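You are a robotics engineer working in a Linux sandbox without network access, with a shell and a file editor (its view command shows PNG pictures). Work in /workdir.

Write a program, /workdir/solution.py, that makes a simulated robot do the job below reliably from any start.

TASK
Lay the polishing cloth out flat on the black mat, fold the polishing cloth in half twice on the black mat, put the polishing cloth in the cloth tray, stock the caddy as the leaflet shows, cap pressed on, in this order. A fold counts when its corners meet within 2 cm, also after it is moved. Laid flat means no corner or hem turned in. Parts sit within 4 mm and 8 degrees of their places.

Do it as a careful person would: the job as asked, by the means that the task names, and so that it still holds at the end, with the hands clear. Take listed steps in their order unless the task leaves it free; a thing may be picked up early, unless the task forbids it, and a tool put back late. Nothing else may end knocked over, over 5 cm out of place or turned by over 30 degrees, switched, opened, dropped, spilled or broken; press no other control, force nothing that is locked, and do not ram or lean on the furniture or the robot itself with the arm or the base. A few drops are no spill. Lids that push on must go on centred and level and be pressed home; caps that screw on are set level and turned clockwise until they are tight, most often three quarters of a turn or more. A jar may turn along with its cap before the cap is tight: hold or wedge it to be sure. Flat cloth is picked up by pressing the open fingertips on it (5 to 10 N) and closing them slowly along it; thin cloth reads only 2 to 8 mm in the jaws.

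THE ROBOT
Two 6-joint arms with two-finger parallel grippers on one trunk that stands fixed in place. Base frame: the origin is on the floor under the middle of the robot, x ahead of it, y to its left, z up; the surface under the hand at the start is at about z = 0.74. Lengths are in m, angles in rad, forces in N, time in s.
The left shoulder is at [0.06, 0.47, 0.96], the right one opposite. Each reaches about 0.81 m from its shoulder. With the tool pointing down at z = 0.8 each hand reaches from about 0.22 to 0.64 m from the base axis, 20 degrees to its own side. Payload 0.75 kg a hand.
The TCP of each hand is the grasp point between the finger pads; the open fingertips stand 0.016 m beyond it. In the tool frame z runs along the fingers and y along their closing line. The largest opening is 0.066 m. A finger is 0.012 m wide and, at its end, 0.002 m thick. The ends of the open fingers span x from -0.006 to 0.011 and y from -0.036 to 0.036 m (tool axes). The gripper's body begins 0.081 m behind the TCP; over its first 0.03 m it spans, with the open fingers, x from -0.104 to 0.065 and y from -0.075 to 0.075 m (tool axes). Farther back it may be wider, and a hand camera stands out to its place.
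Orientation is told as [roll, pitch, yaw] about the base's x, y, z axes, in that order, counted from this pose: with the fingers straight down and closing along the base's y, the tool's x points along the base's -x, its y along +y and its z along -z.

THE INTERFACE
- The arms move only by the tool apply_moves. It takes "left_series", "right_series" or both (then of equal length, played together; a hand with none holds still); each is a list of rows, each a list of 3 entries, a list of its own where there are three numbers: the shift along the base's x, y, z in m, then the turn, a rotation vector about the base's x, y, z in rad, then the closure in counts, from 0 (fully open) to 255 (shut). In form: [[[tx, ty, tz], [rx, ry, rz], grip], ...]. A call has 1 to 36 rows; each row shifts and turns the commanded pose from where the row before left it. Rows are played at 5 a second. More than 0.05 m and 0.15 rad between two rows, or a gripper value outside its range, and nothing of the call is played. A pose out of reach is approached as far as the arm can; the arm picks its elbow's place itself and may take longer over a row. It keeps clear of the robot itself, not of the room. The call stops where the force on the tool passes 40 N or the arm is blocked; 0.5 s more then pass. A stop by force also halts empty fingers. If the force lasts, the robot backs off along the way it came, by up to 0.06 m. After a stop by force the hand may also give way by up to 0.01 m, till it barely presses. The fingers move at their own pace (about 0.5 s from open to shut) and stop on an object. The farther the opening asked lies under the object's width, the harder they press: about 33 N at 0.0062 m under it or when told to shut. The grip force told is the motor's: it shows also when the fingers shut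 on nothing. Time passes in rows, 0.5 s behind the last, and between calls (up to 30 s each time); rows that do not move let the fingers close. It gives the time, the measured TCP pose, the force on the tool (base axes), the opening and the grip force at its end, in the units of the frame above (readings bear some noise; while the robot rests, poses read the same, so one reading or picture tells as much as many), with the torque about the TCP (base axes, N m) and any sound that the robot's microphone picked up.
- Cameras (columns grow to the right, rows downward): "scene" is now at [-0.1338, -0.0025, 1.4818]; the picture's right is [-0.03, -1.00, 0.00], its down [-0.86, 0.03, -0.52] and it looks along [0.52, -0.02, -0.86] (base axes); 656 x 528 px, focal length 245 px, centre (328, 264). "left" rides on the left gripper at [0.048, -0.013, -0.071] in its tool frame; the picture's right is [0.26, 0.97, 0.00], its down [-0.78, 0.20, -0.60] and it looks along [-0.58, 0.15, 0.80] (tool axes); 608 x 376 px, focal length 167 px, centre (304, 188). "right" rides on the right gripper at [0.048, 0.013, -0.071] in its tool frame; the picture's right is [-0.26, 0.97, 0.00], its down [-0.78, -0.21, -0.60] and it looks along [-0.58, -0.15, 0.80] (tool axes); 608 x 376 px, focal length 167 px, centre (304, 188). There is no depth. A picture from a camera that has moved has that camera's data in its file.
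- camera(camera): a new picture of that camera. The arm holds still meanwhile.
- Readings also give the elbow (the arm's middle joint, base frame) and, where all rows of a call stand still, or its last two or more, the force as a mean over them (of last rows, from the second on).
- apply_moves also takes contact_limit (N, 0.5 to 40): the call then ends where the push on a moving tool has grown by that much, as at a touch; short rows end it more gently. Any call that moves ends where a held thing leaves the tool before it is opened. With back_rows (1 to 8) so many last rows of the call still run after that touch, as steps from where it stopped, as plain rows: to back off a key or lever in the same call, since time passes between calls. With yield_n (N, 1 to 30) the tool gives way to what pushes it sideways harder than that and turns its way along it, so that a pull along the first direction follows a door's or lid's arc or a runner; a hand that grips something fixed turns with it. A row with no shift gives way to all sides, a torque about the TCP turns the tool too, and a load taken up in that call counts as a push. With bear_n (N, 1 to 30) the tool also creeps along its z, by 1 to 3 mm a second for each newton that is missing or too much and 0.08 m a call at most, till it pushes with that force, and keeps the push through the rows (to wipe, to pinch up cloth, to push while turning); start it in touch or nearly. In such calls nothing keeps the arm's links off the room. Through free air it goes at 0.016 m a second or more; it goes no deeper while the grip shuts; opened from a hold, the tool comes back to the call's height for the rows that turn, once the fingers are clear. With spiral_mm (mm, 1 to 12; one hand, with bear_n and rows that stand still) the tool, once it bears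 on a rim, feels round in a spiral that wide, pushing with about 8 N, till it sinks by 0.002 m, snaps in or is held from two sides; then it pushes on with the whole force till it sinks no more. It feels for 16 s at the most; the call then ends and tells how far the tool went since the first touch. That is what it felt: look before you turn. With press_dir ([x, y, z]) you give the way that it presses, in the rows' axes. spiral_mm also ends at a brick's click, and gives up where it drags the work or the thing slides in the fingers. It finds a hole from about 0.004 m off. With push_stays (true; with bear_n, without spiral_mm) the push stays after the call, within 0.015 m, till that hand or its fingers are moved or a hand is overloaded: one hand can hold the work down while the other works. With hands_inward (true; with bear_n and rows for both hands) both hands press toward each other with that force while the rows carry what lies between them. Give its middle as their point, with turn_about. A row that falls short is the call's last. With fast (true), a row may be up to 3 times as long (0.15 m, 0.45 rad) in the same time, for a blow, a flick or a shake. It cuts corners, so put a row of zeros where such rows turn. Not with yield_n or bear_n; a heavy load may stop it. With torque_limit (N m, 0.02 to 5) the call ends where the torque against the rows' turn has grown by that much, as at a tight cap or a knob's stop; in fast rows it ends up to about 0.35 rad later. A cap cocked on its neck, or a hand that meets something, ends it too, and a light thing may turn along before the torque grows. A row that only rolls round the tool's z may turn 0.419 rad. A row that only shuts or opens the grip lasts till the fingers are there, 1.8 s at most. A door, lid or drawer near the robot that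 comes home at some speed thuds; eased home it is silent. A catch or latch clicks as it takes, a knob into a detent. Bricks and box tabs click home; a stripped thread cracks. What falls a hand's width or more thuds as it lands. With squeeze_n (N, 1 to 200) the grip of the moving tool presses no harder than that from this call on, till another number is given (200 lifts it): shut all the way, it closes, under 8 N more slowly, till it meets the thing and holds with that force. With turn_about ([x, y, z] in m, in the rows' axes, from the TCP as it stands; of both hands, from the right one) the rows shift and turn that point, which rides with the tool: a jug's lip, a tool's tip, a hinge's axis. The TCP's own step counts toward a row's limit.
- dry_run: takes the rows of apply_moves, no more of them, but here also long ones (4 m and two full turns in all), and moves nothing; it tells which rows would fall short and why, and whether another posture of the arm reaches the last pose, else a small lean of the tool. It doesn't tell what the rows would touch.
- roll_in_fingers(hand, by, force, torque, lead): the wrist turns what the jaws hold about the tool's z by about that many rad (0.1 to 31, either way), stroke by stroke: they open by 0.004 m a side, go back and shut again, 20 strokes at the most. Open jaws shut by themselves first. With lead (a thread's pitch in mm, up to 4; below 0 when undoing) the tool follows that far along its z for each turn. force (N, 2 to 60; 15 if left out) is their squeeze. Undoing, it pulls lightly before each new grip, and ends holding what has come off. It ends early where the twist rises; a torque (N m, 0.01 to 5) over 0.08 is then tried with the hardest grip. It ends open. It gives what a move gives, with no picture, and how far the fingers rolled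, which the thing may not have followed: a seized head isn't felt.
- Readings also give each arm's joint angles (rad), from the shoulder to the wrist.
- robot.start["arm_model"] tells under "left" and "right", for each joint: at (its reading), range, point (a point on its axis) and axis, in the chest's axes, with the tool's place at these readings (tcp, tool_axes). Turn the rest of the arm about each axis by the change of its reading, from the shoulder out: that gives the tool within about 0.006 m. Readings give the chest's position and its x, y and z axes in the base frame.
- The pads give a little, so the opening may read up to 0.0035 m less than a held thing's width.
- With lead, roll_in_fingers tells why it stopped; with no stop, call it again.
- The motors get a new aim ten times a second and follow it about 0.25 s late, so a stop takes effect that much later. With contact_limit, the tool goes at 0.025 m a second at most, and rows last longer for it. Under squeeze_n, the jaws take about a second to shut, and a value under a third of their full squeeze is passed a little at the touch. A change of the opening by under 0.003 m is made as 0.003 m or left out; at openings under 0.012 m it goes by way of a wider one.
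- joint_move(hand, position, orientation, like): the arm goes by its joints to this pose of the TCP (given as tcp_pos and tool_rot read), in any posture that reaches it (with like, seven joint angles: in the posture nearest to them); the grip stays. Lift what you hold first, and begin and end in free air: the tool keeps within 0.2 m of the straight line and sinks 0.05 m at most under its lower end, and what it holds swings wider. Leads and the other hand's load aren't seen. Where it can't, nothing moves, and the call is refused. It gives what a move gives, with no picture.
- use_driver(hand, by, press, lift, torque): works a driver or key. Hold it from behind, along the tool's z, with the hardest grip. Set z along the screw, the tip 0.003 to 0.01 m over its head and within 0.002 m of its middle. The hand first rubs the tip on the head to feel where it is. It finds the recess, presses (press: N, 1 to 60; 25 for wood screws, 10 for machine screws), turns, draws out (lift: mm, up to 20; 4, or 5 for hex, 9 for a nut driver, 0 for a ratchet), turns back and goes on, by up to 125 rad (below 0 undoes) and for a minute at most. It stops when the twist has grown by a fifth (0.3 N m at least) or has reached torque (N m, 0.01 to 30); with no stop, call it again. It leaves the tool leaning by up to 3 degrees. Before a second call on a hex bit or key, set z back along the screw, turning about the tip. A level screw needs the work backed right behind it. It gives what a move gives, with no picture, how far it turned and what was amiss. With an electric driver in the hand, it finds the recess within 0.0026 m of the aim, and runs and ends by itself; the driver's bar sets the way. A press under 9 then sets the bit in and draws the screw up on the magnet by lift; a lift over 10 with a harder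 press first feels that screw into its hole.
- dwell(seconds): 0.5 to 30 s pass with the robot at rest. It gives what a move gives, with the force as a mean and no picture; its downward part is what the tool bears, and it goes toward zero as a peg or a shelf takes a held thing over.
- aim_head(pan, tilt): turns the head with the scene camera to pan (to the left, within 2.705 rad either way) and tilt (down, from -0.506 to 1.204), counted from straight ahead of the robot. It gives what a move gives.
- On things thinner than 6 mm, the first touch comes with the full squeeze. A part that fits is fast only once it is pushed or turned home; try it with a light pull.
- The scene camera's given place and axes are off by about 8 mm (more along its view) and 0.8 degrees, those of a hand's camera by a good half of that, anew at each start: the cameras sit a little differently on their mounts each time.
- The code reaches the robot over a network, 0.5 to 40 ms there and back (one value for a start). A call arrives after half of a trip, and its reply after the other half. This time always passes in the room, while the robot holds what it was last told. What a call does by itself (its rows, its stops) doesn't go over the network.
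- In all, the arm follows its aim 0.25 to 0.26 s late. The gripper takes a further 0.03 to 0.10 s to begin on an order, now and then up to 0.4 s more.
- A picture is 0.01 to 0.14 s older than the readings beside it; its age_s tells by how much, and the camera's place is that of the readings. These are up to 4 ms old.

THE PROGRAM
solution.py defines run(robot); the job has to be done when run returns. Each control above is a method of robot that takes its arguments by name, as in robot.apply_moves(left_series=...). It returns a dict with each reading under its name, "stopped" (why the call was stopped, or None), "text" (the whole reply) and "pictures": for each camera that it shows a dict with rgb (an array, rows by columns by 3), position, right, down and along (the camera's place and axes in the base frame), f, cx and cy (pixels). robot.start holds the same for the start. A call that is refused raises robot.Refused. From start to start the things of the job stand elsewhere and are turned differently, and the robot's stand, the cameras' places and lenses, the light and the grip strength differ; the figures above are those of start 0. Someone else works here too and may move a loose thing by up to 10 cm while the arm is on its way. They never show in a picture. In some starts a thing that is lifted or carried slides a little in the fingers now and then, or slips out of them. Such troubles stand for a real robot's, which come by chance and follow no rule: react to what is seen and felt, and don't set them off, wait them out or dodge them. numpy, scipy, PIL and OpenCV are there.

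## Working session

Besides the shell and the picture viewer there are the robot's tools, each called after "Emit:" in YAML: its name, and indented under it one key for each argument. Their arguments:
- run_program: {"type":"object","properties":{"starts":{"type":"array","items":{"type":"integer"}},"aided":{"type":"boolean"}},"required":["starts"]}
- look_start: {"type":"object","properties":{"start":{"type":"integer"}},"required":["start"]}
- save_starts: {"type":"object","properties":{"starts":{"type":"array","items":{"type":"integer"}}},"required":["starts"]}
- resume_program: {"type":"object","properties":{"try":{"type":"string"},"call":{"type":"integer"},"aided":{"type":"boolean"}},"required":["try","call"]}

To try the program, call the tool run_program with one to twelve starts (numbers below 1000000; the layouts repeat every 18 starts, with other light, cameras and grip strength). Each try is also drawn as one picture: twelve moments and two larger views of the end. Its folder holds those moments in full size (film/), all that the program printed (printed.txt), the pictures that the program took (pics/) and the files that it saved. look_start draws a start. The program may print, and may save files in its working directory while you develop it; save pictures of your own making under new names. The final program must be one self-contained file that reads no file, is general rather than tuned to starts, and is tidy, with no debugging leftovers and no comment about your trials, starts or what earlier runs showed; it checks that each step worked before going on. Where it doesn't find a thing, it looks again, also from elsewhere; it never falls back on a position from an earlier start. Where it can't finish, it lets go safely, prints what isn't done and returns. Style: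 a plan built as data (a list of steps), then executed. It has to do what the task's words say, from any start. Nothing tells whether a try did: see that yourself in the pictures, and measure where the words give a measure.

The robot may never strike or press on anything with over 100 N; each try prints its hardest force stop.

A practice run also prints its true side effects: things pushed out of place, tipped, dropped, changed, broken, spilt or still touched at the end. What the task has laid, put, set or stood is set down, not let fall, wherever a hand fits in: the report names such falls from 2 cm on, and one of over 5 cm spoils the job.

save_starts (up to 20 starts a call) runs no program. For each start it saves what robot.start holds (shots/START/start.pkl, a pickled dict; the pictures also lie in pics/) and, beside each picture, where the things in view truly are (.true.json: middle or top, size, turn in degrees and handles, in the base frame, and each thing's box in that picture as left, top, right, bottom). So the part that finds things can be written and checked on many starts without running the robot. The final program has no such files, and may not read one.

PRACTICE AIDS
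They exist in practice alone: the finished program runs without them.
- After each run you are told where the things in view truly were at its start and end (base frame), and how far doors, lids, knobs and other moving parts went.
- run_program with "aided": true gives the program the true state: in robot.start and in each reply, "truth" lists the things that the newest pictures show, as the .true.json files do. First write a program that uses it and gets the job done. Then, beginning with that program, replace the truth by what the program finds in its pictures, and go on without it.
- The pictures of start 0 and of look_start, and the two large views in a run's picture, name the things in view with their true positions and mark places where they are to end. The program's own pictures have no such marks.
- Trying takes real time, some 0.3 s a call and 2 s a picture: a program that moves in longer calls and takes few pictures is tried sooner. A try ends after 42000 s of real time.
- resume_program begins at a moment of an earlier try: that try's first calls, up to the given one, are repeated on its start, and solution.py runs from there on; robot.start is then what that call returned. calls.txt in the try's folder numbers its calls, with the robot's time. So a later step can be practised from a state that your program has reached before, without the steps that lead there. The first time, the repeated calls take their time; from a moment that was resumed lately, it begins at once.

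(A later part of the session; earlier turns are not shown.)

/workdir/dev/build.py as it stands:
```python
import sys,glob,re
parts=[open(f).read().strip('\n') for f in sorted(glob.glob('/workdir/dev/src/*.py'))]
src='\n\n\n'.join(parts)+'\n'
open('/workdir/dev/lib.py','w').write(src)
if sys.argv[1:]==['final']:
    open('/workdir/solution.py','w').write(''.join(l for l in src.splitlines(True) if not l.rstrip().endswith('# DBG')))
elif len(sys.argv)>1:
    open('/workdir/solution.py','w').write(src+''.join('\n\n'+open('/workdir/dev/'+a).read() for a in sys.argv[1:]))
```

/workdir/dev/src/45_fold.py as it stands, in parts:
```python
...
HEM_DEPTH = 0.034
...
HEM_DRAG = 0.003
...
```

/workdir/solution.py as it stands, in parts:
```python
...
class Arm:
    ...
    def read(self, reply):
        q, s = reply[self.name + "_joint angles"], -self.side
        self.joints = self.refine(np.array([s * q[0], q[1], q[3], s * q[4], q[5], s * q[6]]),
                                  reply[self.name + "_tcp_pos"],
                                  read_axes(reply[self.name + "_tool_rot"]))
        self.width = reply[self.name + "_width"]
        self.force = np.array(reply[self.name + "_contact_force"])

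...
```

```bash
cd /workdir; cat dev/src/45_fold.py; cat dev/src/30_see.py
```

```text
# ---------------------------------------------------------------- folding

RIDGE_OPENING = 0.043
RIDGE_WIDTH = 0.016
LONGEST_HALF = 0.144
# Place along x, height and tilt of the fingertips while the hanging halves are drawn down on the mat.
LAY_HALVES = ((0.56, 0.168, 0.55), (0.555, 0.150, 0.55), (0.50, 0.132, 0.50), (0.44, 0.112, 0.38),
              (0.39, 0.085, 0.22), (0.34, 0.048, 0.08), (0.30, 0.015, 0.0))
# The arch lies so far from the strip's end and from its hems, and is raised between two openings.
ARCH_ALONG = 0.045
ARCH_INSET = 0.034
ARCH_OPENINGS = 0.056, 0.040, 0.035
TUNNEL_ROOM = 0.004
HEM_SLOPE = 0.60
HEM_OPENING = 0.032
HEM_DEPTH = 0.034
SPINE_ALONG = 0.042
SPINE_INNER = 0.03
ROLLED_WRIST = np.array([0.0, 0.0, 0.0, 1.5, 0.0, 0.0])
# Share of the way and height of the fingertips while a fold is turned over, and each hand's roll and bend.
FLIP = ((0.06, 0.032, (0.3, 0.55), (0.6, 1.3)), (0.16, 0.058, (0.75, 0.35), (0.95, 0.85)),
        (0.28, 0.080, (1.2, 0.15), (1.3, 0.45)), (0.45, 0.090, (1.65, -0.03), (1.65, -0.03)),
        (0.64, 0.080, (2.0, -0.2), (2.0, -0.2)), (0.79, 0.062, (2.3, -0.4), (2.3, -0.4)),
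        (0.91, 0.040, (2.7, -0.6), (2.75, -0.6)), (1.0, 0.016, (np.pi, -0.75), (np.pi, -0.8)))
# The fold's bulge takes up cloth, so the carried end is laid this far beyond the lying one.
FLIP_BEYOND = 0.002
# The fingers take the hems so far along as they are drawn out.
HEM_DRAG = 0.003
RELEASE = 0.016
SMOOTHING = 0.078, 0.122
FOLD_OPENING = 0.04
# Share of the way to the tray's rim, share of the turn, height and slope of the fingertips that tow the cloth.
TOW_ROUND = ((0.2, 0.2, 0.025, 0.68), (0.45, 0.5, 0.032, 0.78), (0.7, 0.8, 0.04, 0.82), (1.0, 1.0, 0.045, 0.88))
# Way past the tray's middle, height and slope.
TOW_IN = ((-0.04, 0.045, 1.0), (0.02, 0.026, 1.2), (0.054, 0.02, 1.3))


def tip_pose(tip, axes):
    return tip - axes @ FINGERTIP, axes


def come_down(rig, poses):
    """Brings the fingertips to their poses just above the cloth, and presses them on it."""
    if rig.follow({arm: [pose] for arm, pose in poses.items()}, 0.018):
        raise Failed("a hand struck something")
    rig.settle(poses, 0.0007, 4)
    rig.press(poses, PINCH_FORCE)


def close_slowly(rig, shifts, width, rows):
    rig.nudge(shifts, closure(width), rows)
    rig.open_to(shifts, width)


def raise_ridge(rig, cloth):
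    """Both hands gather a ridge on the line that halves the cloth between its near and its far edge."""
    holds = []
    for arm in rig.arms.values():
        out = arm.side * cloth.leftward
        point = cloth.rim(cloth.centre, out) - 0.022 * out
        point = (cloth.rim(point, cloth.ahead) + cloth.rim(point, -cloth.ahead)) / 2 + 0.003 * cloth.ahead
        holds.append(Hold(arm, point, bearing(-out), 0.35))
        arm.grip = closure(RIDGE_OPENING)
    rig.swing({h.arm: (h.pose(0.05)[0] + [0.0, 0.02 * h.arm.side, 0.0], h.pose()[1]) for h in holds})
    come_down(rig, {hold.arm: hold.pose(0.007) for hold in holds})
    for width in (RIDGE_WIDTH, 0.0):
        close_slowly(rig, {hold.arm: 0 * UP for hold in holds}, width, 7)
        rig.ease(rig.arms.values())
    return holds


def longer_half(rig, hold):
    """How far the cloth reaches from a hand's shut fingers, toward the robot or away from it."""
    view, tip = rig.look(hold.arm), hold.arm.tip
    camera_side = unit(hold.arm.pose[1][:, 0] * [1, 1, 0])
    steps = np.r_[np.arange(-0.2, -0.04, 0.001), np.arange(0.04, 0.2, 0.001)]
    pixels = view.pixels(at_height(tip + 0.008 * camera_side, hold.point[2])
                         + steps[:, None] * np.cross(camera_side, UP))
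    return np.abs(steps[is_yellow(colours_at(view.rgb, pixels)) & view.shows(pixels)]).max(initial=0.0)


def folded_cloth(job, folds):
    """The cloth in the head's picture, where it has the shape of so many clean folds."""
    cloth = Cloth(job.overview(), job.room, MAT_TOP + 0.004 * folds)
    short, long = np.sort(cloth.sides)
    probe(job.rig, 'shape', (short, long, cloth.area))  # DBG
    if not (0.135 < short < 0.175 and abs(long - CLOTH_SIDE / folds) < 0.04 and cloth.area > 0.75 * short * long):
        raise Failed("the cloth's corners do not meet")
    return cloth


def fold_once(job):
    rig = job.rig
    cloth = Cloth(job.overview(), job.room)
    if not cloth.is_flat:
        raise Failed("the cloth no longer lies flat")
    holds = raise_ridge(rig, cloth)
    probe(rig, 'ridge', [longer_half(rig, hold) for hold in holds])  # DBG
    if any(hold.arm.width < CLOTH_IN_JAWS or longer_half(rig, hold) > LONGEST_HALF for hold in holds):
        spread(rig, {hold.arm: 0 * UP for hold in holds})
        raise Failed("the fingers did not get the cloth's middle")
    hang_and_lay(rig, holds, LAY_HALVES)
    rig.open_to(rig.arms.values(), 0.03)
    folded_cloth(job, 1)


def turn_strip(job):
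    """Slides the halved cloth round by a quarter turn, its hems to the left, and draws it taut."""
    cloth, mat = folded_cloth(job, 1), job.room.mat
    start, goal = at_height(cloth.centre, MAT_TOP), np.array([mat[0] - 0.015, max(mat[1] + 0.02, -0.035), MAT_TOP])
    spokes, turned = np.array([[0.02, 0.12, 0.0], [0.03, -0.11, 0.0]]), np.pi / 2 - cloth.yaw
    routes = stroke_routes({
        arm: [start + s * (goal - start) + rot_z(cloth.yaw + s * (turned + 0.06)) @ spoke * (1 + 0.05 * s)
              for s in np.linspace(0, 1, 10)] for arm, spoke in zip(job.rig.arms.values(), spokes)}, turned)
    if not routes:
        raise Failed("the halved cloth is out of reach")
    stroke(job.rig, routes)
    cloth = folded_cloth(job, 1)
    if cloth.sides[0] < cloth.sides[1] or abs(cloth.yaw) > 0.2:
        raise Failed("the halved cloth has not turned with the fingers")


def side_axes(side, inward, slope):
    """Fingers that point inward and down by `slope`, one above the other, the camera to their left
    (`side` 1) or to their right (-1)."""
    z, x = np.cos(slope) * inward - np.sin(slope) * UP, side * np.cross(UP, inward)
    return np.stack([x, np.cross(z, x), z], 1)


def tunnel(view, mouth, along):
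    """Where along the hem a fingertip has most room under the arch, and how much."""
    spots, heights = np.arange(-0.024, 0.036, 0.0005), np.arange(-0.012, 0.03, 0.0005)
    red, green, blue = colours_at(view.rgb, view.pixels(mouth + spots[:, None, None] * along + heights[:, None] * UP)).T
    cloth = (blue < 0.55 * green - 4) & (green < 1.08 * red)
    roof = ndimage.median_filter(heights[cloth.argmax(0)], 5)
    floor = np.interp(spots, spots[[0, -1]], [np.median(roof[:8]), np.median(roof[-8:])])
    room = ndimage.gaussian_filter1d(ndimage.minimum_filter1d(roof - floor, 21), 2)
    best = np.argmax(np.where(np.abs(spots) < 0.014, room, -1.0))
    return spots[best], room[best]


def feel_mat(rig, arm, pose, opening):
    """Comes down from a pose till the lower finger touches; gives the fingertips' mean height there."""
    rig.follow({arm: [pose]}, 0.008)
    rig.settle({arm: pose}, 0.001, 2)
    rig.press([arm], 3.0, FINGERTIP - np.sign(pose[1][2, 1]) * np.array([0.0, opening / 2 + 0.002, 0.0]))
    height = arm.tip[2]
    probe(rig, 'felt', height - (pose[0] + pose[1] @ FINGERTIP)[2] + 0.004)  # DBG
    rig.ease([arm])
    return height


def take_hems(rig, strip, along):
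    """The right hand arches both layers near the strip's end; the left one reaches in under the arch.
    Tells whether it has got both."""
    left, right, out = rig.left, rig.right, np.cross(UP, along)
    hem = strip.rim(strip.corners[0] + ARCH_ALONG * along - 0.03 * out, out)
    middle = at_height(strip.rim(hem - ARCH_INSET * out, -along), MAT_TOP) + ARCH_ALONG * along
    arch = Hold(right, middle + 0.003 * UP, bearing(out), 0.58)
    axes, mouth = side_axes(1, -out, HEM_SLOPE), middle + ARCH_INSET * out
    tip = mouth - HEM_DEPTH * out + (HEM_OPENING / 2 + 0.005) * np.cos(HEM_SLOPE) * UP
    lookout = tip_pose(mouth - 0.028 * along + 0.02 * out + 0.022 * UP, axes)
    left.grip, right.grip = closure(HEM_OPENING), closure(ARCH_OPENINGS[0])
    if left.joints[4] > 0:
        rig.take_posture(left, left.inverse(*tip_pose(tip + [0.02, 0.07, 0.1], axes), ROLLED_WRIST))
    rig.follow({left: [lookout]}, 0.018)
    rig.swing({right: arch.pose(0.05)})
    come_down(rig, {right: arch.pose(0.006)})
    for opening in ARCH_OPENINGS[1:]:
        close_slowly(rig, {right: 0 * UP}, opening, 7)
        aside, room = tunnel(rig.look(left), mouth - 0.003 * out, along)
        probe(rig, 'front', (aside, room, mouth, along))  # DBG
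        if room > TUNNEL_ROOM:
            break
    tip = tip + aside * along
    outside = tip_pose(tip + (HEM_DEPTH + 0.019) * out + 0.004 * UP, axes)
    tip = at_height(tip, feel_mat(rig, left, outside, HEM_OPENING) + 0.001)
    for pose in (tip_pose(tip + back * out, axes) for back in np.linspace(HEM_DEPTH + 0.002, 0.0, 5)):
        rig.follow({left: [pose]}, 0.008)
        rig.settle({left: pose}, 0.001, 2)
    probe(rig, 'in')  # DBG
    rig.ease([right])
    rig.follow({right: [(right.place + 0.05 * UP - 0.04 * out, right.pose[1])]}, 0.015)
    for width in (0.016, 0.007, 0.0):
        close_slowly(rig, {left: 0 * UP}, width, 3)
    rig.follow({left: [tip_pose(tip + 0.02 * UP, axes)]}, 0.015)
    view = rig.look(left)
    beneath = at_height(middle, MAT_TOP + 0.002) + np.array(
        [a * along + b * out for a in np.arange(-0.012, 0.024, 0.003) for b in np.arange(0.001, 0.017, 0.003)])
    left_behind = is_yellow(colours_at(view.rgb, view.pixels(beneath))).mean()
    probe(rig, 'lifted', (left_behind, view.pixels(beneath)))  # DBG
    rig.follow({left: [tip_pose(tip, axes)]}, 0.01)
    if left_behind < 0.4 and left.width > CLOTH_IN_JAWS:
        return True
    rig.open_to([left], HEM_OPENING)
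    rig.follow({left: [outside]}, 0.01)
    return False


def scoop_fold(rig, arm, nose, out, axes, thick, inner, shift):
    """One fingertip presses on the layers `inner` behind a fold, the other scoops the fold up."""
    outer = 0.012
    axes = turn(np.cross(UP, out) * np.arcsin(0.6 * thick / (inner + outer))) @ axes
    point = at_height(nose + (outer - inner) / 2 * out, MAT_TOP + 0.7 * thick)
    arm.grip = closure(inner + outer)
    rig.swing({arm: arm.within_reach(point + 0.06 * UP, axes)})
    come_down(rig, {arm: arm.within_reach(point + 0.007 * UP, axes)})
    close_slowly(rig, {arm: -shift * out}, 0.0, 7)
    rig.ease([arm])
    if arm.width < CLOTH_IN_JAWS:
        raise Failed("the fingers did not pick the fold up")


def flip_pose(arm, tip, out, roll, bend):
    """Fingers that hold the cloth from the side, bent against its plane, and rolled over with it."""
    return tip_pose(tip, turn(roll * out) @ side_axes(arm.side, -arm.side * out, bend))


def flip_route(arm, out, goal):
    """A hand's poses in an arc to the goal, rolling as far as its wrist allows."""
    stations = [(at_height(arm.tip + share * (goal - arm.tip), MAT_TOP + height), *hands[HANDS.index(arm.name)])
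                for share, height, *hands in FLIP]
    end, _, last_bend = stations[-1]
    for most in np.arange(np.pi, 2.4, -0.04):
        last = flip_pose(arm, end, out, most, last_bend)
        joints = arm.inverse(*last, arm.joints)
        if joints is not None and joints[2] > 0.6 and -2.92 < joints[5] < 1.0:
            return [flip_pose(arm, tip, out, min(roll, most - 0.15), bend) for tip, roll, bend in stations[:-1]] + [last]
    raise Failed("the far end of the halved cloth is out of reach")


def turn_over(rig, out, goals):
    """Both hands take the strip's end over to their goals."""
    routes = {arm: flip_route(arm, out, goal) for arm, goal in goals.items()}
    for first in range(0, len(FLIP), 2):
        if rig.follow({arm: route[first:first + 2] for arm, route in routes.items()}, 0.018):
            raise Failed("the hands were stopped while they turned the fold over")
        first == 2 and probe(rig, 'mid')  # DBG
    rig.settle({arm: route[-1] for arm, route in routes.items()}, 0.001, 2)


def draw_out(rig, arm):
    """Opens the jaws a little and draws the fingers out from between the layers."""
    rig.open_to([arm], RELEASE)
    place, axes = arm.place - 0.05 * arm.pose[1][:, 2], arm.pose[1]
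    rig.follow({arm: [(place, axes)]}, 0.01)
    rig.follow({arm: [(place + [-0.04, 0.02 * arm.side, 0.09], axes @ rot_z(0.6 * arm.side))]})


def smooth_out(rig, out):
    """The right hand strokes the top layer's slack away from the hems, which the left hand holds."""
    start, axes = at_height(rig.left.tip, MAT_TOP + 0.008), tool_axes(bearing(out), 0.58)
    stroke(rig, {rig.right: [tip_pose(start - gone * out, axes) for gone in SMOOTHING]})
    rig.follow({rig.right: [(rig.right.place + 0.04 * UP - 0.04 * out, axes)]})


def fold_again(job):
    rig = job.rig
    job.park()
    for _ in range(4):
        job.park(rig.right)
        strip = Cloth(rig.look(), job.room, MAT_TOP + 0.004)
        along = unit(at_height(strip.corners[3] - strip.corners[0], 0.0))
        probe(rig, 'before', strip.corners)  # DBG
        if take_hems(rig, strip, along):
            break
    else:
        raise Failed("the fingers did not get both layers of the halved cloth")
    out = np.cross(UP, along)
    end = strip.rim(strip.corners[1] + 0.03 * (along + out), -along)
    scoop_fold(rig, rig.right, strip.rim(end + SPINE_ALONG * along, -out), -out, tool_axes(bearing(-along), 0.25),
               0.003, SPINE_INNER, SPINE_INNER / 2 - 0.001)
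    far = Cloth(rig.look(), job.room, MAT_TOP + 0.004).corners
    probe(rig, 'spine', far)  # DBG
    goal = far[3] - (ARCH_ALONG - FLIP_BEYOND) * along - (HEM_DEPTH + HEM_DRAG) * out
    shift = (((far[2] - rig.right.tip) @ along - SPINE_ALONG + FLIP_BEYOND) * along
             + (goal - rig.left.tip) @ out * out)
    turn_over(rig, out, {rig.left: goal, rig.right: rig.right.tip + shift})
    probe(rig, 'held')  # DBG
    draw_out(rig, rig.right)
    smooth_out(rig, out)
    probe(rig, 'smooth')  # DBG
    draw_out(rig, rig.left)
    folded_cloth(job, 2)
    job.fold_heading = bearing(along)


def grip_fold(rig, nose, inward, slope):
    """The right hand takes a round fold by its faces, with its lower finger under the bulge."""
    arm, axes = rig.right, side_axes(1, inward, slope)
    lower = nose - axes @ (FINGERTIP - [0.0, FOLD_OPENING / 2 + 0.002, 0.0])
    arm.grip = closure(FOLD_OPENING)
    above = arm.inverse(lower - 0.03 * inward + 0.1 * UP, axes)
    if above is None:
        raise Failed("the folded cloth is out of reach")
    rig.take_posture(arm, above if above[4] < 0 else flipped(above))
    for depth, height in ((-0.014, 0.004), (0.006, 0.001)):
        pose = lower + depth * inward + height * UP, axes
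        if rig.follow({arm: [pose]}, 0.012):
            raise Failed("a hand struck something")
        rig.settle({arm: pose}, 0.001, 3)
    for width in (0.026, 0.013, 0.0):
        close_slowly(rig, {arm: 0 * UP}, width, 3)
    if arm.width < CLOTH_IN_JAWS:
        raise Failed("the fingers did not pick the fold up")


def tow_route(start, way, tray, yaw):
    """Places, headings and slopes of the fingertips that swing the cloth round behind them and over the rim."""
    onward, last = heading(yaw - np.pi / 2), yaw + 1.48
    tray = tray + 0.008 * heading(yaw)
    rim = tray - TRAY_SIDE / 2 * onward
    bend = np.array([min(rim[0], start[0]) - 0.09 * np.cos(way), start[1] + 0.3 * (rim[1] - start[1]), 0.0])
    route = [(at_height((1 - s) ** 2 * start + 2 * s * (1 - s) * bend + s ** 2 * rim, TABLE + height),
              way + turned * (last - way), slope) for s, turned, height, slope in TOW_ROUND]
    route += [(at_height(tray + gone * onward, TABLE + height), last, slope) for gone, height, slope in TOW_IN]
    return [station for station in route[:-1] if (station[0] - start) @ onward > 0] + route[-1:]


def tow_pose(arm, tip, way, slope):
    """The fingers' pose at a station, less steep where the wrist would meet its end."""
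    for less in np.arange(0.0, 0.5, 0.03):
        pose = tip_pose(tip, side_axes(1, heading(way), slope - less))
        joints = arm.inverse(*pose, arm.joints)
        if joints is not None and 0.0 < joints[5] < 2.9:
            return pose
    raise Failed("the tray is out of reach")


def put_in_tray(job):
    """Tows the cloth by its last fold, so that its layers lie on each other all the way."""
    rig, arm = job.rig, job.rig.right
    cloth = folded_cloth(job, 2)
    tray, yaw = job.find_tray(rig.look())
    inward = max(quarters(cloth.yaw), key=lambda n: n @ heading(job.fold_heading))
    across = np.cross(UP, inward)
    ends = [cloth.rim(cloth.centre + aside * across, -inward) for aside in (-0.035, 0.035)]
    way = bearing(np.cross(ends[1] - ends[0], UP))
    nose = at_height(cloth.rim(cloth.centre, -inward), MAT_TOP)
    near_tray = np.abs((nose - 0.1 * inward - tray) @ rot_z(yaw))[:2].max() < TRAY_SIDE / 2 + 0.04
    grip_fold(rig, nose, heading(way), 1.0 if near_tray else HEM_SLOPE)
    probe(rig, 'picked')  # DBG
    for tip, job.fold_heading, slope in tow_route(arm.tip, way, tray, yaw):
        convey(rig, {arm: tow_pose(arm, tip, job.fold_heading, slope)}, 0.015)
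        probe(rig, 'tow')  # DBG
    rig.open_to([arm], 0.03)
    rig.nudge({arm: -0.12 * arm.pose[1][:, 2]}, rows=8)
    cloth = folded_cloth(job, 2)
    tray, yaw = job.find_tray(rig.look())
    if np.abs((cloth.outline - tray) @ rot_z(yaw))[:, :2].max() > TRAY_SIDE / 2 + 0.005:
        raise Failed("the cloth does not lie within the tray")
# ---------------------------------------------------------------- seeing the things

TRAY_SIDE = 0.22
TRAY_FLOOR = TABLE + 0.004
TRAY_RIM = TABLE + 0.024


class Plan:
    """A picture redrawn as seen from above, on one level."""

    def __init__(self, view, z, low, high, step=0.001):
        self.low, self.step, self.z = np.asarray(low, float)[:2], step, z
        xs, ys = (np.arange(low[k], high[k], step) for k in (0, 1))
        self.places = np.dstack(np.meshgrid(xs, ys, [z], indexing="ij"))
        pixels = view.pixels(self.places).astype(np.float32)
        seen = view.shows(pixels) & ((self.places - view.place) @ view.axes[:, 2] > 0.01)
        self.rgb, self.balanced = (cv2.remap(image, pixels, None, cv2.INTER_CUBIC).astype(np.float32) * seen[..., None]
                                   for image in (view.rgb, view.balanced))

    def outline(self, mask):
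        contours, _ = cv2.findContours(mask.astype(np.uint8), cv2.RETR_EXTERNAL, cv2.CHAIN_APPROX_NONE)
        contour = max(contours, key=cv2.contourArea)[:, 0, ::-1]
        return np.c_[self.low + self.step * contour, np.full(len(contour), self.z)]

    def at(self, image, points):
        cells = (np.asarray(points)[..., :2] - self.low) / self.step
        return ndimage.map_coordinates(image.astype(np.float32), np.moveaxis(cells, -1, 0), order=1)


def table_plan(view, room, z, step=0.001):
    return Plan(view, z, (room.near - 0.01, room.right), (room.far - 0.12, room.left + 0.08), step)


def blobs(mask, least):
    """The mask's connected parts of at least `least` pixels, largest first."""
    count, labels, stats, _ = cv2.connectedComponentsWithStats(mask.astype(np.uint8))
    order = sorted(range(1, count), key=lambda k: -stats[k, 4])
    return [labels == k for k in order if stats[k, 4] >= least]


def is_yellow(c):
    r, g, b = c[..., 0], c[..., 1], c[..., 2]
    return (g > 0.64 * r) & (g < 1.08 * r) & (b < 0.47 * g) & (r > 40)


def is_pale(c):
    r, g, b = c[..., 0], c[..., 1], c[..., 2]
    return (b > 0.52 * r) & (b < 0.97 * r) & (g > 0.76 * r) & (g < 1.16 * r) & (r > 85)


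def box_around(points):
    """The least rectangle round level points: middle, yaw of its first side, and sides."""
    (x, y), sides, angle = cv2.minAreaRect((points[:, :2] * 1000).astype(np.float32))
    return np.array([x / 1000, y / 1000, points[0, 2]]), np.radians(angle), np.array(sides) / 1000


@dataclass
class Tip:
    """A corner of the cloth's outline, the ways of its two edges, and how unlike a hem's corner it is."""
    place: np.ndarray
    ways: list
    doubt: float


class Cloth:
    """The cloth's outline from above. Its corners run near left, near right, far right, far left."""

    def __init__(self, view, room, z=MAT_TOP + 0.001):
        self.plan = plan = table_plan(view, room, z)
        parts = blobs(is_yellow(plan.rgb), 4000)
        if not parts:
            raise Failed("the cloth is not in view")
        tint = np.minimum(plan.rgb[..., 0], plan.rgb[..., 1]) - plan.rgb[..., 2]
        rim = cv2.dilate(parts[0].astype(np.uint8), np.ones((5, 5))) > 0
        core = cv2.erode(parts[0].astype(np.uint8), np.ones((7, 7))) > 0
        self.mask = ndimage.binary_fill_holes(blobs(core | rim & (tint > 0.48 * np.median(tint[parts[0]])), 1)[0])
        self.outline = plan.outline(self.mask)
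        self.area = self.mask.sum() * plan.step ** 2
        self.middle = plan.places[self.mask].mean(0)
        self.centre, yaw, sides = box_around(self.outline)
        quarter = int(np.round(yaw / (np.pi / 2)))
        self.yaw, self.sides = yaw - quarter * np.pi / 2, np.roll(sides, quarter)
        self.ahead, self.leftward = heading(self.yaw), heading(self.yaw + np.pi / 2)
        normals = quarters(self.yaw) * np.tile(self.sides, 2)[:, None] / 2
        self.box = self.centre + normals + np.roll(normals, 1, 0)
        self.depth = ndimage.distance_transform_edt(self.mask) * plan.step
        if self.area < min(OPEN_AREA, 0.85 * sides.prod()):
            self.yaw = room.mat_yaw
        diagonals = quarters(self.yaw) + np.roll(quarters(self.yaw), 1, 0)
        self.corners = np.array([self.outline[np.argmax(self.outline @ d)] + 0.001 * d for d in diagonals])

    @property
    def is_flat(self):
        """All four corners are out, and no hem is turned in."""
        edges = np.roll(self.corners, -1, 0) - self.corners
        lengths = np.linalg.norm(edges, axis=1)
        inside = np.abs(np.cross(self.outline[:, None] - self.corners, edges)[..., 2] / lengths).min(1)
        square = [tip.place for tip in self.tips() if tip.doubt < 1.6]
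        return (lengths.min() > 0.285 and self.area > 0.086 and inside.max() < 0.016
                and all(any(apart(corner, place) < 0.01 for place in square) for corner in self.corners))

    def tips(self):
        """Points of the outline that look like a corner of the hem."""
        smooth = ndimage.gaussian_filter1d(self.outline, 1.5, axis=0, mode="wrap")
        run = np.r_[0.0, np.cumsum(np.linalg.norm(np.diff(smooth, axis=0), axis=1))]
        ring = np.stack([np.interp(np.arange(0.0, run[-1], 0.001), run, c) for c in smooth.T], 1)
        back, on = np.roll(ring, 24, 0) - ring, np.roll(ring, -24, 0) - ring
        sense = np.sign(np.cross(ring, np.roll(ring, -1, 0))[:, 2].sum())
        angles = np.arctan2(sense * np.cross(on, back)[:, 2], (on * back).sum(1)) % (2 * np.pi)
        tips = []
        for k in np.nonzero((angles == ndimage.minimum_filter1d(angles, 41, mode="wrap")) & (angles < 2.25))[0]:
            legs = [ring[(k + side * np.arange(7, 38)) % len(ring)] for side in (-1, 1)]
            ways = [unit(leg[-8:].mean(0) - leg[:8].mean(0)) for leg in legs]
            bent = sum(np.std(np.cross(leg, way)[:, 2]) for leg, way in zip(legs, ways))
            doubt = abs(np.arccos(np.clip(ways[0] @ ways[1], -1, 1)) - np.pi / 2) / 0.35 + bent / 0.002
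            tips.append(Tip(ring[k] - 0.002 * unit(ways[0] + ways[1]), ways, doubt))
        return tips

    def free_mat(self, room, beyond=0.0):
        """For each place of the plan, how far it is from the mat's edge and from other things."""
        plan = self.plan
        inside = room.mat_margin(plan.places) > 0
        bare = inside & ~ndimage.binary_dilation(self.mask, iterations=5)
        bright = plan.rgb.max(-1)
        things = ndimage.binary_opening(bare & (bright > 1.9 * np.percentile(bright[bare], 30)), iterations=3)
        things |= ndimage.binary_opening(~inside & ~self.mask & is_pale(plan.balanced), iterations=3)
        return ndimage.distance_transform_edt((room.mat_margin(plan.places) > -beyond) & ~things) * plan.step

    def rim(self, start, way):
        """Where a line from a point in the cloth leaves it."""
        line = start + np.arange(0.0, 0.45, 0.001)[:, None] * way
        return line[np.nonzero(self.plan.at(self.mask, line) > 0.5)[0].max(initial=0)]


def find_tray(view, room):
    """The tray's middle on its floor, and its yaw."""
    plan = Plan(view, TRAY_RIM, (room.near - 0.01, room.right + 0.01), (0.7, room.mat[1]), 0.002)
    white = ndimage.binary_fill_holes(ndimage.binary_closing(is_pale(plan.balanced), iterations=2))
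    for part in blobs(cv2.morphologyEx(white.astype(np.uint8), cv2.MORPH_OPEN, np.ones((21, 21))), 8000):
        middle, yaw, sides = box_around(plan.outline(part))
        if np.abs(sides - TRAY_SIDE).max() < 0.03:
            return at_height(middle, TRAY_FLOOR), (yaw + np.pi / 4) % (np.pi / 2) - np.pi / 4
    raise Failed("the tray is not in view")
```

```bash
cd /workdir; sed -i 's/^HEM_DRAG = 0.003/HEM_DRAG = 0.0/' dev/src/45_fold.py; python3 - <<'E'
import re
p='/workdir/dev/src/45_fold.py'; s=open(p).read()
s=s.replace("# The fingers take the hems so far along as they are drawn out.\nHEM_DRAG = 0.0\n","")
s=s.replace("(HEM_DEPTH + HEM_DRAG) * out","HEM_DEPTH * out")
open(p,'w').write(s)
E
python3 dev/build.py final; python3 -c "import ast;ast.parse(open('/workdir/solution.py').read())"; grep -n "probe\|report(\|stage_end\|DBG" solution.py; wc -l solution.py
```

```text
2315 solution.py
```

Emit:
run_program:
  starts: [492,493]

```text
start 492: the program ran to its end; ended at 678 s after 455 calls; force stops 0; side effects: none; picture: runs/142_start492/film.png
truly, at the start (base frame, m): polishing cloth middle [0.333, 0.284, 0.739], its own corners [[0.195, 0.444, 0.712], [0.194, 0.141, 0.707], [0.476, 0.131, 0.744], [0.481, 0.433, 0.741]], 100% lying open; black mat top [0.455, -0.05, 0.742], turned -90.0 degrees; cloth tray top [0.365, -0.395, 0.744], turned -90.0 degrees; cleaning caddy middle [0.591, 0.314, 0.756], turned 40.0 degrees; dropper bottle middle [0.611, -0.399, 0.78], turned -141.0 degrees; dust blower middle [0.501, -0.579, 0.797], turned -57.0 degrees; swab tube middle [0.602, -0.299, 0.78], turned -66.0 degrees; dropper cap middle [0.647, -0.464, 0.75], turned -48.0 degrees; cloth tray middle [0.365, -0.395, 0.752],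 turned -90.0 degrees
truly, at the end (base frame, m): polishing cloth middle [0.37, -0.397, 0.749], its own corners [[0.297, -0.33, 0.75], [0.303, -0.317, 0.745], [0.303, -0.314, 0.748], [0.302, -0.327, 0.749]], 27% lying open; black mat top [0.455, -0.05, 0.742], turned -90.0 degrees; cloth tray top [0.365, -0.395, 0.744], turned -90.0 degrees; cleaning caddy middle [0.591, 0.314, 0.756], turned 40.0 degrees; dropper bottle middle [0.551, 0.28, 0.792], turned -140.0 degrees; dust blower middle [0.593, 0.316, 0.809], turned 77.0 degrees; swab tube middle [0.634, 0.351, 0.792], turned -66.0 degrees; dropper cap middle [0.551, 0.28, 0.826], turned -30.0 degrees; cloth tray middle [0.365, -0.395, 0.752], turned -90.0 degrees
All done.

start 493: the program ran to its end; ended at 707 s after 460 calls; force stops 0; side effects: none; picture: runs/142_start493/film.png
truly, at the start (base frame, m): polishing cloth middle [0.383, 0.274, 0.742], its own corners [[0.263, 0.46, 0.741], [0.201, 0.164, 0.74], [0.495, 0.096, 0.744], [0.547, 0.388, 0.775]], 100% lying open; black mat top [0.455, -0.05, 0.742], turned -90.0 degrees; cloth tray top [0.373, -0.416, 0.744], turned -93.0 degrees; cleaning caddy middle [0.571, 0.316, 0.756], turned 100.0 degrees; dropper bottle middle [0.59, -0.338, 0.78], turned 133.0 degrees; dust blower middle [0.572, -0.589, 0.797], turned -32.0 degrees; swab tube middle [0.599, -0.509, 0.78], turned -102.0 degrees; dropper cap middle [0.652, -0.345, 0.75], turned -81.0 degrees; cloth tray middle [0.373, -0.416, 0.752], turned -93.0 degrees
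truly, at the end (base frame, m): polishing cloth middle [0.379, -0.425, 0.748], its own corners [[0.325, -0.335, 0.751], [0.329, -0.34, 0.745], [0.329, -0.339, 0.748], [0.332, -0.334, 0.749]], 26% lying open; black mat top [0.455, -0.05, 0.742], turned -90.0 degrees; cloth tray top [0.373, -0.416, 0.744], turned -93.0 degrees; cleaning caddy middle [0.572, 0.316, 0.756], turned 100.0 degrees; dropper bottle middle [0.581, 0.264, 0.792], turned 134.0 degrees; dust blower middle [0.572, 0.32, 0.809], turned 14.0 degrees; swab tube middle [0.561, 0.373, 0.792], turned -103.0 degrees; dropper cap middle [0.581, 0.264, 0.826], turned 0.0 degrees; cloth tray middle [0.373, -0.416, 0.752], turned -93.0 degrees
All done.
```

```bash
cd /workdir; cat dev/src/55_plan.py dev/src/60_stock.py dev/src/65_caddy.py
```

```text
# ---------------------------------------------------------------- planning a part's way

GRIP_POINT = np.array([0.003, 0.0, 0.009])
PLATFORM = np.array([-1.0, -1.0, 0.0]), np.array([0.19, 1.0, 0.86])
LEAN_STEP = np.pi / 18
RELAY_SPOTS = (0.40, 0.03), (0.37, 0.0), (0.38, -0.05), (0.32, 0.04)


def box_gaps(points, low, high):
    return np.linalg.norm(np.maximum(np.maximum(low - points, points - high), 0.0), axis=1)


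class Clutter:
    """What a hand and its load have to keep clear of."""

    def __init__(self, job, load):
        self.job = job
        self.parts = [part for kind, part in job.parts.items() if kind is not load]
        self.wells = job.caddy.wells()

    def gap(self, balls):
        job, (middles, radii) = self.job, balls
        tray, yaw = job.tray
        half = np.array([TRAY_SIDE / 2, TRAY_SIDE / 2, TRAY_RIM - TRAY_FLOOR])
        gaps = [middles[:, 2] - TABLE - 0.1 * radii, middles[:, 1] - job.room.right - 0.25 * radii,
                box_gaps((middles - tray) @ rot_z(yaw), -half, half) - 0.003,
                box_gaps(middles, *PLATFORM), box_gaps(middles, *job.leaflet) - 0.01]
        gaps += [part.gaps(middles) - 0.004 for part in self.parts] + [well.gaps(middles) for well in self.wells]
        return float((np.min(gaps, 0) - radii).min())


def opening_for(kind):
    return min(OPENING, 2 * kind.radius + 0.02)


def raised(pose, height):
    """The pose with the grip point at this height."""
    return pose[0] + (height - (pose[0] + pose[1] @ GRIP_POINT)[2]) * UP, pose[1]


def grip_axes(part):
    """The tool's axes for gripping a part, each with a key that is alike where the part sits alike in the jaws."""
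    if part.upright:
        ways = [(yaw, 9) for yaw in np.linspace(0, 2 * np.pi, 24, endpoint=False)]
    else:
        ways = [(bearing(part.axis), 0), (bearing(-part.axis), 18)]
        ways += [(bearing(part.axis) + side * np.pi / 2, None) for side in (-1, 1) if part.kind is CAP]
    for (yaw, pitch), lean in itertools.product(ways, range(-6, 7)):
        yield "ends" if pitch is None else (lean - pitch) % 36, tool_axes(yaw, lean * LEAN_STEP)


def grips_on(arm, part, clutter, opening):
    """The reachable, free poses on a part with their costs, best first, under the keys of `grip_axes`."""
    found = {}
    for key, axes in grip_axes(part):
        pose = part.at(part.kind.grip_height) - axes @ GRIP_POINT, axes
        cost = arm.strain(pose) + arm.strain(raised(pose, CLEAR_HEIGHT))
        if np.isfinite(cost):
            middles, radii = arm.balls(arm.inverse(*pose), opening)
            gap = clutter.gap((middles, radii))
            palm = slice(2 * len(FINGER_BALLS), None)
            if gap > 0 and (part.gaps(middles[palm]) > radii[palm]).all():
                room = clutter.gap((middles[palm], radii[palm]))
                cost += 2 * (1 + axes[2, 2]) + (key == "ends") + max(0.0, 1 - room / 0.02) + max(0.0, 1 - gap / 0.008)
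                found.setdefault(key, []).append((cost, pose))
    return {key: sorted(poses, key=first_item)[:8] for key, poses in found.items()}


@dataclass
class Move:
    """A part's way: where it is and goes, the tool's poses there, and its poses in between."""
    arm: Arm
    part: Part
    goal: Part
    pick: tuple
    place: tuple
    route: list

    def is_free(self, clutter):
        middles, radii = self.part.balls()
        load, poses = (middles - self.pick[0]) @ self.pick[1], []
        for a, b in zip(self.route, self.route[1:]):
            poses += [blend(a, b, share) for share in np.linspace(0, 1, int(steps_between(a, b, 0.015)) + 2)]
        if clutter.gap((np.concatenate([place + load @ axes.T for place, axes in poses]),
                        np.tile(0.7 * radii + 0.005, len(poses)))) < 0.002:
            return False
        path = [self.arm.inverse(*pose) for pose in poses]
        if any(joints is None or joints[2] < 0.4 for joints in path) or np.abs(np.diff(path, axis=0)).max() > 0.25:
            return False
        return all(clutter.gap(self.arm.balls(joints, 2 * self.part.kind.radius)) > 0.002 for joints in path)


def routes_between(start, end):
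    """The straight way from pose to pose, and ways that leave or arrive by a sidestep; each with its cost."""
    yield 0.0, [start, end]
    for (near, far), aside in itertools.product(((start, end), (end, start)), (0.0, 0.8, -0.8, 1.5, -1.5)):
        step = near[0] + 0.09 * heading(bearing(far[0] - near[0]) + aside), near[1]
        yield 0.1 + 0.2 * abs(aside), [start, step, end]


def plan_move(job, arm, part, goals, depth=0.0):
    """The easiest low way for an arm to bring a part to one of the goals, entering it by `depth`; or None."""
    kind, clutter = part.kind, Clutter(job, part.kind)
    picks, pairs, options = grips_on(arm, part, clutter, opening_for(kind)), [], []
    for goal in goals if picks else ():
        places = grips_on(arm, goal, clutter, 2 * kind.radius + 0.01)
        for key in picks.keys() & places.keys():
            pairs += sorted(((first + second + 0.15 * np.linalg.norm(turn_vector(place[1] @ pick[1].T)), goal, pick, place)
                             for first, pick in picks[key] for second, place in places[key]), key=first_item)[:6:2]
    for (cost, goal, pick, place), rise in itertools.product(sorted(pairs, key=first_item)[:15], (0.0, 0.025, 0.06, 0.095)):
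        height = rise + max(part.at(kind.grip_height)[2] + 0.035, goal.at(kind.grip_height)[2] + depth + 0.014)
        options += [(cost + 15 * rise + detour, Move(arm, part, goal, pick, place, route))
                    for detour, route in routes_between(raised(pick, height), raised(place, height))]
    return next((move for _, move in sorted(options, key=first_item) if move.is_free(clutter)), None)


def relay_goals(job, kind, lying):
    """Places on the mat, between the arms, where the left hand can take a part well."""
    things = Clutter(job, kind)
    spots = [spot for spot in (np.array([x, y, MAT_TOP]) for x, y in RELAY_SPOTS)
             if all(thing.gaps(spot[None])[0] > 0.06 for thing in things.parts + things.wells)]
    if lying:
        return [Part.resting(kind, spot, MAT_TOP, job.rig.left.outward(spot) + side * np.pi / 2)
                for spot in spots[:1] for side in (-1, 1)]
    return [Part.resting(kind, spot, MAT_TOP) for spot in spots[:2]]


def entry_depth(kind):
    return BOTTLE.height - CAP_SEAT if kind is CAP else WELL_RIM - WELL_FLOOR


# ---------------------------------------------------------------- stocking the caddy

# Where the hands look for a thing that the head does not see.
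LOOKOUTS = (("right", 0.58, -0.42), ("right", 0.42, -0.52), ("right", 0.42, -0.12), ("left", 0.48, 0.08),
            ("left", 0.52, 0.33), ("right", 0.72, -0.42))
CAP_FORCES = 12.0, 21.0, 30.0


def floor_at(job, point):
    tray, yaw = job.tray
    if np.abs((point - tray) @ rot_z(yaw))[:2].max() < TRAY_SIDE / 2 - 0.005:
        return TRAY_FLOOR
    return MAT_TOP if job.room.mat_margin(point) > 0 else TABLE


def spot_part(job, view, kind, near=None):
    """A loose part in a picture: anywhere on the table, or else near a place."""
    room = job.room

    def allowed(point):
        if near is not None:
            return apart(point, near) < 0.03
        return (room.near < point[0] < room.far and room.right < point[1] < room.left
                and box_gaps(point[None], *job.leaflet)[0] > 0
                and all(apart(point, job.caddy.seat(done).foot) > 0.03 for done in job.stocked))

    return find_part(view, kind, lambda point: floor_at(job, point), allowed)


def look_at(job, arm, point, yaw, height=CLEAR_HEIGHT):
    """A picture of a point, taken between the open fingers with their tips at this height."""
    arm.grip = 0
    for lean in np.arange(0.0, 0.9, 0.1):
        axes = turn(lean * np.cross(heading(arm.outward(point)), UP)) @ tool_axes(yaw)
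        ray = axes @ [-0.25, 0.0, 1.0]
        camera = point + ray * (height + (axes @ (arm.mount[0] - FINGERTIP))[2] - point[2]) / ray[2]
        pose = camera - axes @ arm.mount[0], axes
        if arm.strain(pose) < 1.2:
            return job.look_from(arm, pose)
    raise Failed(f"a place is out of the {arm.name} arm's reach")


def take_stock(job):
    """Finds the tray, the leaflet, the loose parts and roughly the caddy in the head's picture."""
    view = job.overview()
    job.find_tray(view)
    job.leaflet = find_leaflet(view, job.room)
    loose = {kind: spot_part(job, view, kind) for kind in KINDS if kind not in job.stocked}
    job.parts = {kind: part for kind, part in loose.items() if part}
    return rough_caddy(view, job.room)


def measure_caddy(job, rough, kind):
    """Measures the caddy with the left hand's camera, a part's well best, and gives the picture."""
    arm = job.rig.left
    for guess, spin in itertools.product([caddy for caddy in (rough, job.caddy) if caddy], (0.0, 0.6, -0.6)):
        outward = arm.outward(guess.middle)
        yaw = outward + wrap(2 * (guess.yaw + np.pi / 2 - outward)) / 2 + spin
        view = look_at(job, arm, guess.middle + WELL_RIM * UP, yaw)
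        caddy, score = fit_caddy(view, guess, job.stocked, BOTTLE if kind is CAP else kind)
        probe_caddy(job, view, caddy, score)  # DBG
        if score > 0.45:
            job.caddy = caddy
            job.parts.update({done: caddy.seat(done) for done in job.stocked})
            return view
    raise Failed("the caddy is not in view")


def is_seated(job, kind):
    view = measure_caddy(job, take_stock(job), kind)
    seat = job.caddy.seat(kind)
    seen = find_part(view, kind, lambda _: seat.foot[2], lambda point: apart(point, seat.foot) < 0.02, False)
    probe_seat(job, view, seat, seen)  # DBG
    return seen is not None and apart(seen.foot, seat.foot) < 0.0045


def search(job, kind):
    for hand, x, y in LOOKOUTS:
        arm, point = job.rig.arms[hand], np.array([x, y, TABLE])
        if part := spot_part(job, look_at(job, arm, point, arm.outward(point), TABLE + 0.2), kind):
            return part
    raise Failed(f"the {kind.name} is not in view")


def reversed_part(part):
    return Part(part.kind, part.at(part.kind.height), -part.axis)


def find_open_end(job, cap):
    """Looks at a lying cap from both ends, and gives it with its foot at the open one."""
    arm, evidence = job.rig.left, 0.0
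    for way in (-1, 1):
        yaw = arm.outward(cap.foot)
        axes = tool_axes(yaw + 0.75 * wrap(bearing(-way * cap.axis) - yaw))
        middle = cap.at(CAP.height / 2)
        view = job.look_from(arm, arm.within_reach(at_height(middle + 0.05 * way * cap.axis, TABLE + 0.045), axes))
        seen = spot_part(job, view, CAP, middle)
        if seen is None or seen.upright:
            raise Failed("the cap is not where it was")
        cap = seen if seen.axis @ cap.axis > 0 else reversed_part(seen)
        evidence += hollowness(view, cap)
        probe_cap(job, view, cap, evidence)  # DBG
    if abs(evidence) < 0.12:
        raise Failed("the cap's open end is not in view")
    return cap if evidence > 0 else reversed_part(cap)


def pick(job, move):
    """Looks at the part from just above, grips it, and gives its place in the tool's frame;
    None where it needs a new plan."""
    rig, arm, part = job.rig, move.arm, move.part
    kind, grip = part.kind, part.at(part.kind.grip_height)
    top = part.at(kind.height)[2] if part.upright else grip[2] + kind.radius
    arm.grip = closure(opening_for(kind))
    view = job.look_from(arm, raised(move.pick, min(top, grip[2] + 0.04) + 0.03))
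    seen = spot_part(job, view, kind, grip)
    probe_seen(job, view, kind, seen)  # DBG
    if seen is None:
        raise Failed(f"the {kind.name} is not where it was")
    job.parts[kind] = seen = reversed_part(seen) if kind is CAP and seen.axis @ part.axis < -0.5 else seen
    if apart(seen.at(kind.grip_height), grip) > 0.008 or seen.axis @ part.axis < np.cos(0.2):
        return None
    axes = turn(np.cross(part.axis, seen.axis)) @ move.pick[1]
    pose = seen.at(kind.grip_height) - axes @ GRIP_POINT, axes
    if rig.follow({arm: [(pose[0] + 0.015 * UP, axes), pose]}, 0.012):
        raise Failed("a hand struck something")
    rig.settle({arm: pose}, 0.001, 3)
    rig.stand({arm: [255] * 8}, squeeze_n=kind.squeeze)
    place, axes = arm.pose
    axis = seen.axis @ axes
    by_ends = abs(axis[1]) > 0.7
    if not 0.7 < arm.width / (kind.height if by_ends else 2 * kind.radius) < 1.15:
        let_go(rig, arm)
        raise Failed(f"the {kind.name} is not in the fingers")
    axis = unit(axis * ([0, 1, 0] if by_ends else [1, 0, 1]))
    return Part(kind, (seen.at(kind.grip_height) - place) @ axes * [1, 0, 1] - kind.grip_height * axis, axis)


def pose_for(held, goal, axes):
    """The tool's pose near `axes` that puts the held part at the goal."""
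    if goal.upright:
        axes = turn(np.cross(axes @ held.axis, UP)) @ axes
    height = 0.0 if goal.upright else held.kind.grip_height
    return goal.at(height) - axes @ held.at(height), axes


class Slipped(Failed):
    """A part has left the fingers."""


def haul(rig, arm, poses, pace):
    """Moves a gripped part through the poses."""
    width = arm.width
    stopped = rig.follow({arm: poses}, pace)
    if arm.width < 0.6 * width or "left the tool" in (stopped or ""):
        raise Slipped("a part slipped out of the fingers")
    if stopped:
        raise Failed("a hand struck something")


def let_go(rig, arm):
    rig.stand({arm: [closure(min(OPENING, arm.width + 0.012))] * 3})
    rig.follow({arm: [(arm.place + 0.03 * UP, arm.pose[1])]}, 0.015)


def set_down(job, arm, held, pose):
    haul(job.rig, arm, [(pose[0] + 0.008 * UP, pose[1])], 0.015)
    haul(job.rig, arm, [(pose[0] - 0.001 * UP, pose[1])], 0.004)
    probe_held(job, arm, held, 'down')  # DBG


def hover(rig, arm, pose, height):
    above = pose[0] + height * UP, pose[1]
    haul(rig, arm, [above], 0.012)
    rig.settle({arm: above}, 0.0005, 4)


def insert(job, arm, held, pose):
    """Lowers a part into its well, feeling round for it where the rim is in the way."""
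    rig, depth = job.rig, entry_depth(held.kind)
    hover(rig, arm, pose, depth + 0.004)
    probe_held(job, arm, held, 'above', True)  # DBG
    haul(rig, arm, [(pose[0] + (depth - 0.009) * UP, pose[1])], 0.004)
    if (arm.place - pose[0])[2] > depth - 0.003:
        note('SPIRAL', mm(arm.place - pose[0] - depth * UP))  # DBG
        rig.stand({arm: [arm.grip] * 10}, bear_n=4, spiral_mm=5, press_dir=[0, 0, -1])
    haul(rig, arm, [(at_height(arm.place, pose[0][2] - 0.001), pose[1])], 0.006)
    probe_held(job, arm, held, 'in', True)  # DBG
    if (arm.place - pose[0])[2] > depth / 2:
        raise Failed(f"the {held.kind.name} does not go into its well")


def press_home(rig, arm, offset, snaps):
    """Presses harder and harder; tells whether more than so many snaps have been heard."""
    for force in CAP_FORCES:
        rig.press([arm], force, offset)
        if rig.snaps > snaps:
            break
    rig.ease([arm])
    return rig.snaps > snaps


def put_cap_on(job, arm, held, pose):
    rig, snaps = job.rig, job.rig.snaps
    hover(rig, arm, pose, entry_depth(CAP) + 0.004)
    probe_held(job, arm, held, 'above', True)  # DBG
    haul(rig, arm, [(pose[0] - 0.002 * UP, pose[1])], 0.005)
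    if (arm.place - pose[0])[2] > 0.011 and rig.snaps == snaps:
        raise Failed("the cap does not go over the nozzle")
    job.cap_pressed = press_home(rig, arm, GRIP_POINT, snaps)


def press_loose_cap(job):
    """Presses a cap that sits loose on the bottle with the shut fingertips."""
    arm, top = job.rig.left, job.caddy.seat(CAP).at(CAP.height)
    arm.grip = 255
    pose = arm.within_reach(top + 0.006 * UP, tool_axes(arm.outward(top)))
    job.approach(arm, pose)
    job.rig.settle({arm: pose})
    press_home(job.rig, arm, FINGERTIP, job.rig.snaps)
    job.cap_pressed = True


def bring(job, move, finish):
    """Carries a part along its planned way, and back where it cannot be left at the end. Tells whether it moved."""
    rig, arm = job.rig, move.arm
    held = pick(job, move)
    if held is None:
        return False
    level = move.route[0][0][2]
    try:
        haul(rig, arm, [(at_height(arm.place, level), arm.pose[1])], 0.015)
        haul(rig, arm, move.route[1:], 0.025)
        finish(job, arm, held, pose_for(held, move.goal, move.place[1]))
    except Slipped:
        raise
    except Failed:
        rig.ease([arm])
        haul(rig, arm, [(at_height(arm.place, level), arm.pose[1])], 0.015)
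        nearest = int(np.argmin([apart(place, arm.place) for place, _ in move.route]))
        haul(rig, arm, move.route[nearest::-1], 0.025)
        set_down(job, arm, held, pose_for(held, move.part, move.pick[1]))
        raise
    finally:
        let_go(rig, arm)
    job.parts[held.kind] = move.goal
    return True


def next_move(job, kind):
    """The way into the caddy where the left hand can take it, or else to the mat between the arms."""
    rig, part = job.rig, job.parts[kind]
    if kind is CAP and not part.upright and any(apart(part.foot, goal.foot) < 0.04 and abs(part.axis @ goal.axis) > 0.9
                                                for goal in relay_goals(job, kind, True)):
        job.parts[kind] = part = find_open_end(job, part)
        if move := plan_move(job, rig.left, part, [job.caddy.seat(kind)], entry_depth(kind)):
            return move, put_cap_on
    if kind is not CAP and part.upright:
        if move := plan_move(job, rig.left, part, [job.caddy.seat(kind)], entry_depth(kind)):
            return move, insert
    arms = sorted(rig.arms.values(), key=lambda arm: apart(arm.shoulder, part.foot))
    for lying, arm in itertools.product((True,) if kind is CAP else (False, True), arms):
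        if move := plan_move(job, arm, part, relay_goals(job, kind, lying)):
            return move, set_down
    raise Failed(f"no hand can take the {kind.name} where it is")


def stock(job, kind):
    """Puts one part in its place, and looks that it sits there."""
    for _ in range(8):
        try:
            if is_seated(job, kind):
                if kind is not CAP or job.cap_pressed:
                    job.stocked.append(kind)
                    return
                press_loose_cap(job)
                continue
            if kind not in job.parts:
                job.parts[kind] = search(job, kind)
            for _ in range(5):
                move, finish = next_move(job, kind)
                if bring(job, move, finish) and finish is not set_down:
                    break
        except Failed as trouble:
            print(f"Looking again for the {kind.name}: {trouble}.")
    raise Failed(f"the {kind.name} is not in its place")


# ---------------------------------------------------------------- the caddy in the way

# Where the left hand comes down at the end of the second fold: the far left corner of that room.
FOLDING_ROOM = np.array([0.585, 0.185])


def move_caddy(job, shift):
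    """Lifts the measured caddy by its middle well and sets it down aside."""
    rig, arm = job.rig, job.rig.left
    well = job.caddy.seat(BLOWER).at(0.004)
    outward = arm.outward(well)
    pose = arm.within_reach(well, tool_axes(outward + wrap(2 * (job.caddy.yaw - outward)) / 2))
    arm.grip = 0
    job.approach(arm, (pose[0] + 0.025 * UP, pose[1]))
    hover(rig, arm, pose, 0.022)
    haul(rig, arm, [pose], 0.008)
    rig.stand({arm: [255] * 8}, squeeze_n=200.0)
    try:
        if arm.width < 1.7 * WELLS[BLOWER][1]:
            raise Failed("the caddy is not in the fingers")
        haul(rig, arm, [(pose[0] + 0.012 * UP + share * shift, pose[1]) for share in (0, 1)], 0.012)
        haul(rig, arm, [(pose[0] + shift - 0.001 * UP, pose[1])], 0.005)
        job.caddy_shift = job.caddy_shift + shift
    finally:
        let_go(rig, arm)


def stands_on_cloth(view, caddy):
    """The cloth runs up to a stretch of the plate's edge, and does not lie over it."""
    points, ways, owners = caddy_edges()
    edge, inward = (column[owners == "plate"] @ rot_z(caddy.yaw).T for column in (points, ways))
    inside, outside = (is_yellow(colours_at(view.rgb, view.pixels(caddy.middle + edge + step)))
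                       for step in (0.005 * inward, -0.006 * inward - 0.008 * UP))
    return outside.sum() >= 4 and inside.sum() < outside.sum() / 4


def free_cloth(job):
    """Takes the caddy off the cloth, where it stands on it."""
    for _ in range(3):
        view = job.overview()
        rough = rough_caddy(view, job.room)
        if rough is None or not stands_on_cloth(view, rough):
            return
        away = rough.middle - Cloth(view, job.room).middle
        if not stands_on_cloth(measure_caddy(job, rough, BLOWER), job.caddy):
            return
        across = heading(job.caddy.yaw + np.pi / 2)
        move_caddy(job, 0.042 * np.sign(across @ away) * across)
    raise Failed("the caddy stands on the cloth")


def in_folding_room(caddy):
    """How far the caddy's wells reach into the room that the left hand needs."""
    rims = np.concatenate([well.foot + well.kind.radius * ROUND for well in caddy.wells()])
    return (FOLDING_ROOM[1] - rims[rims[:, 0] < FOLDING_ROOM[0], 1]).max(initial=0.0)


def make_room(job):
    for _ in range(3):
        rough = rough_caddy(job.overview(), job.room)
        if rough and not in_folding_room(rough):
            return
        measure_caddy(job, rough, BLOWER)
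        if not (depth := in_folding_room(job.caddy)):
            return
        move_caddy(job, np.array([0.0, depth + 0.012, 0.0]))
    raise Failed("the caddy is in the way")


def put_caddy_back(job):
    if np.linalg.norm(job.caddy_shift) > 0.03:
        measure_caddy(job, rough_caddy(job.overview(), job.room), BLOWER)
        move_caddy(job, -job.caddy_shift)
```

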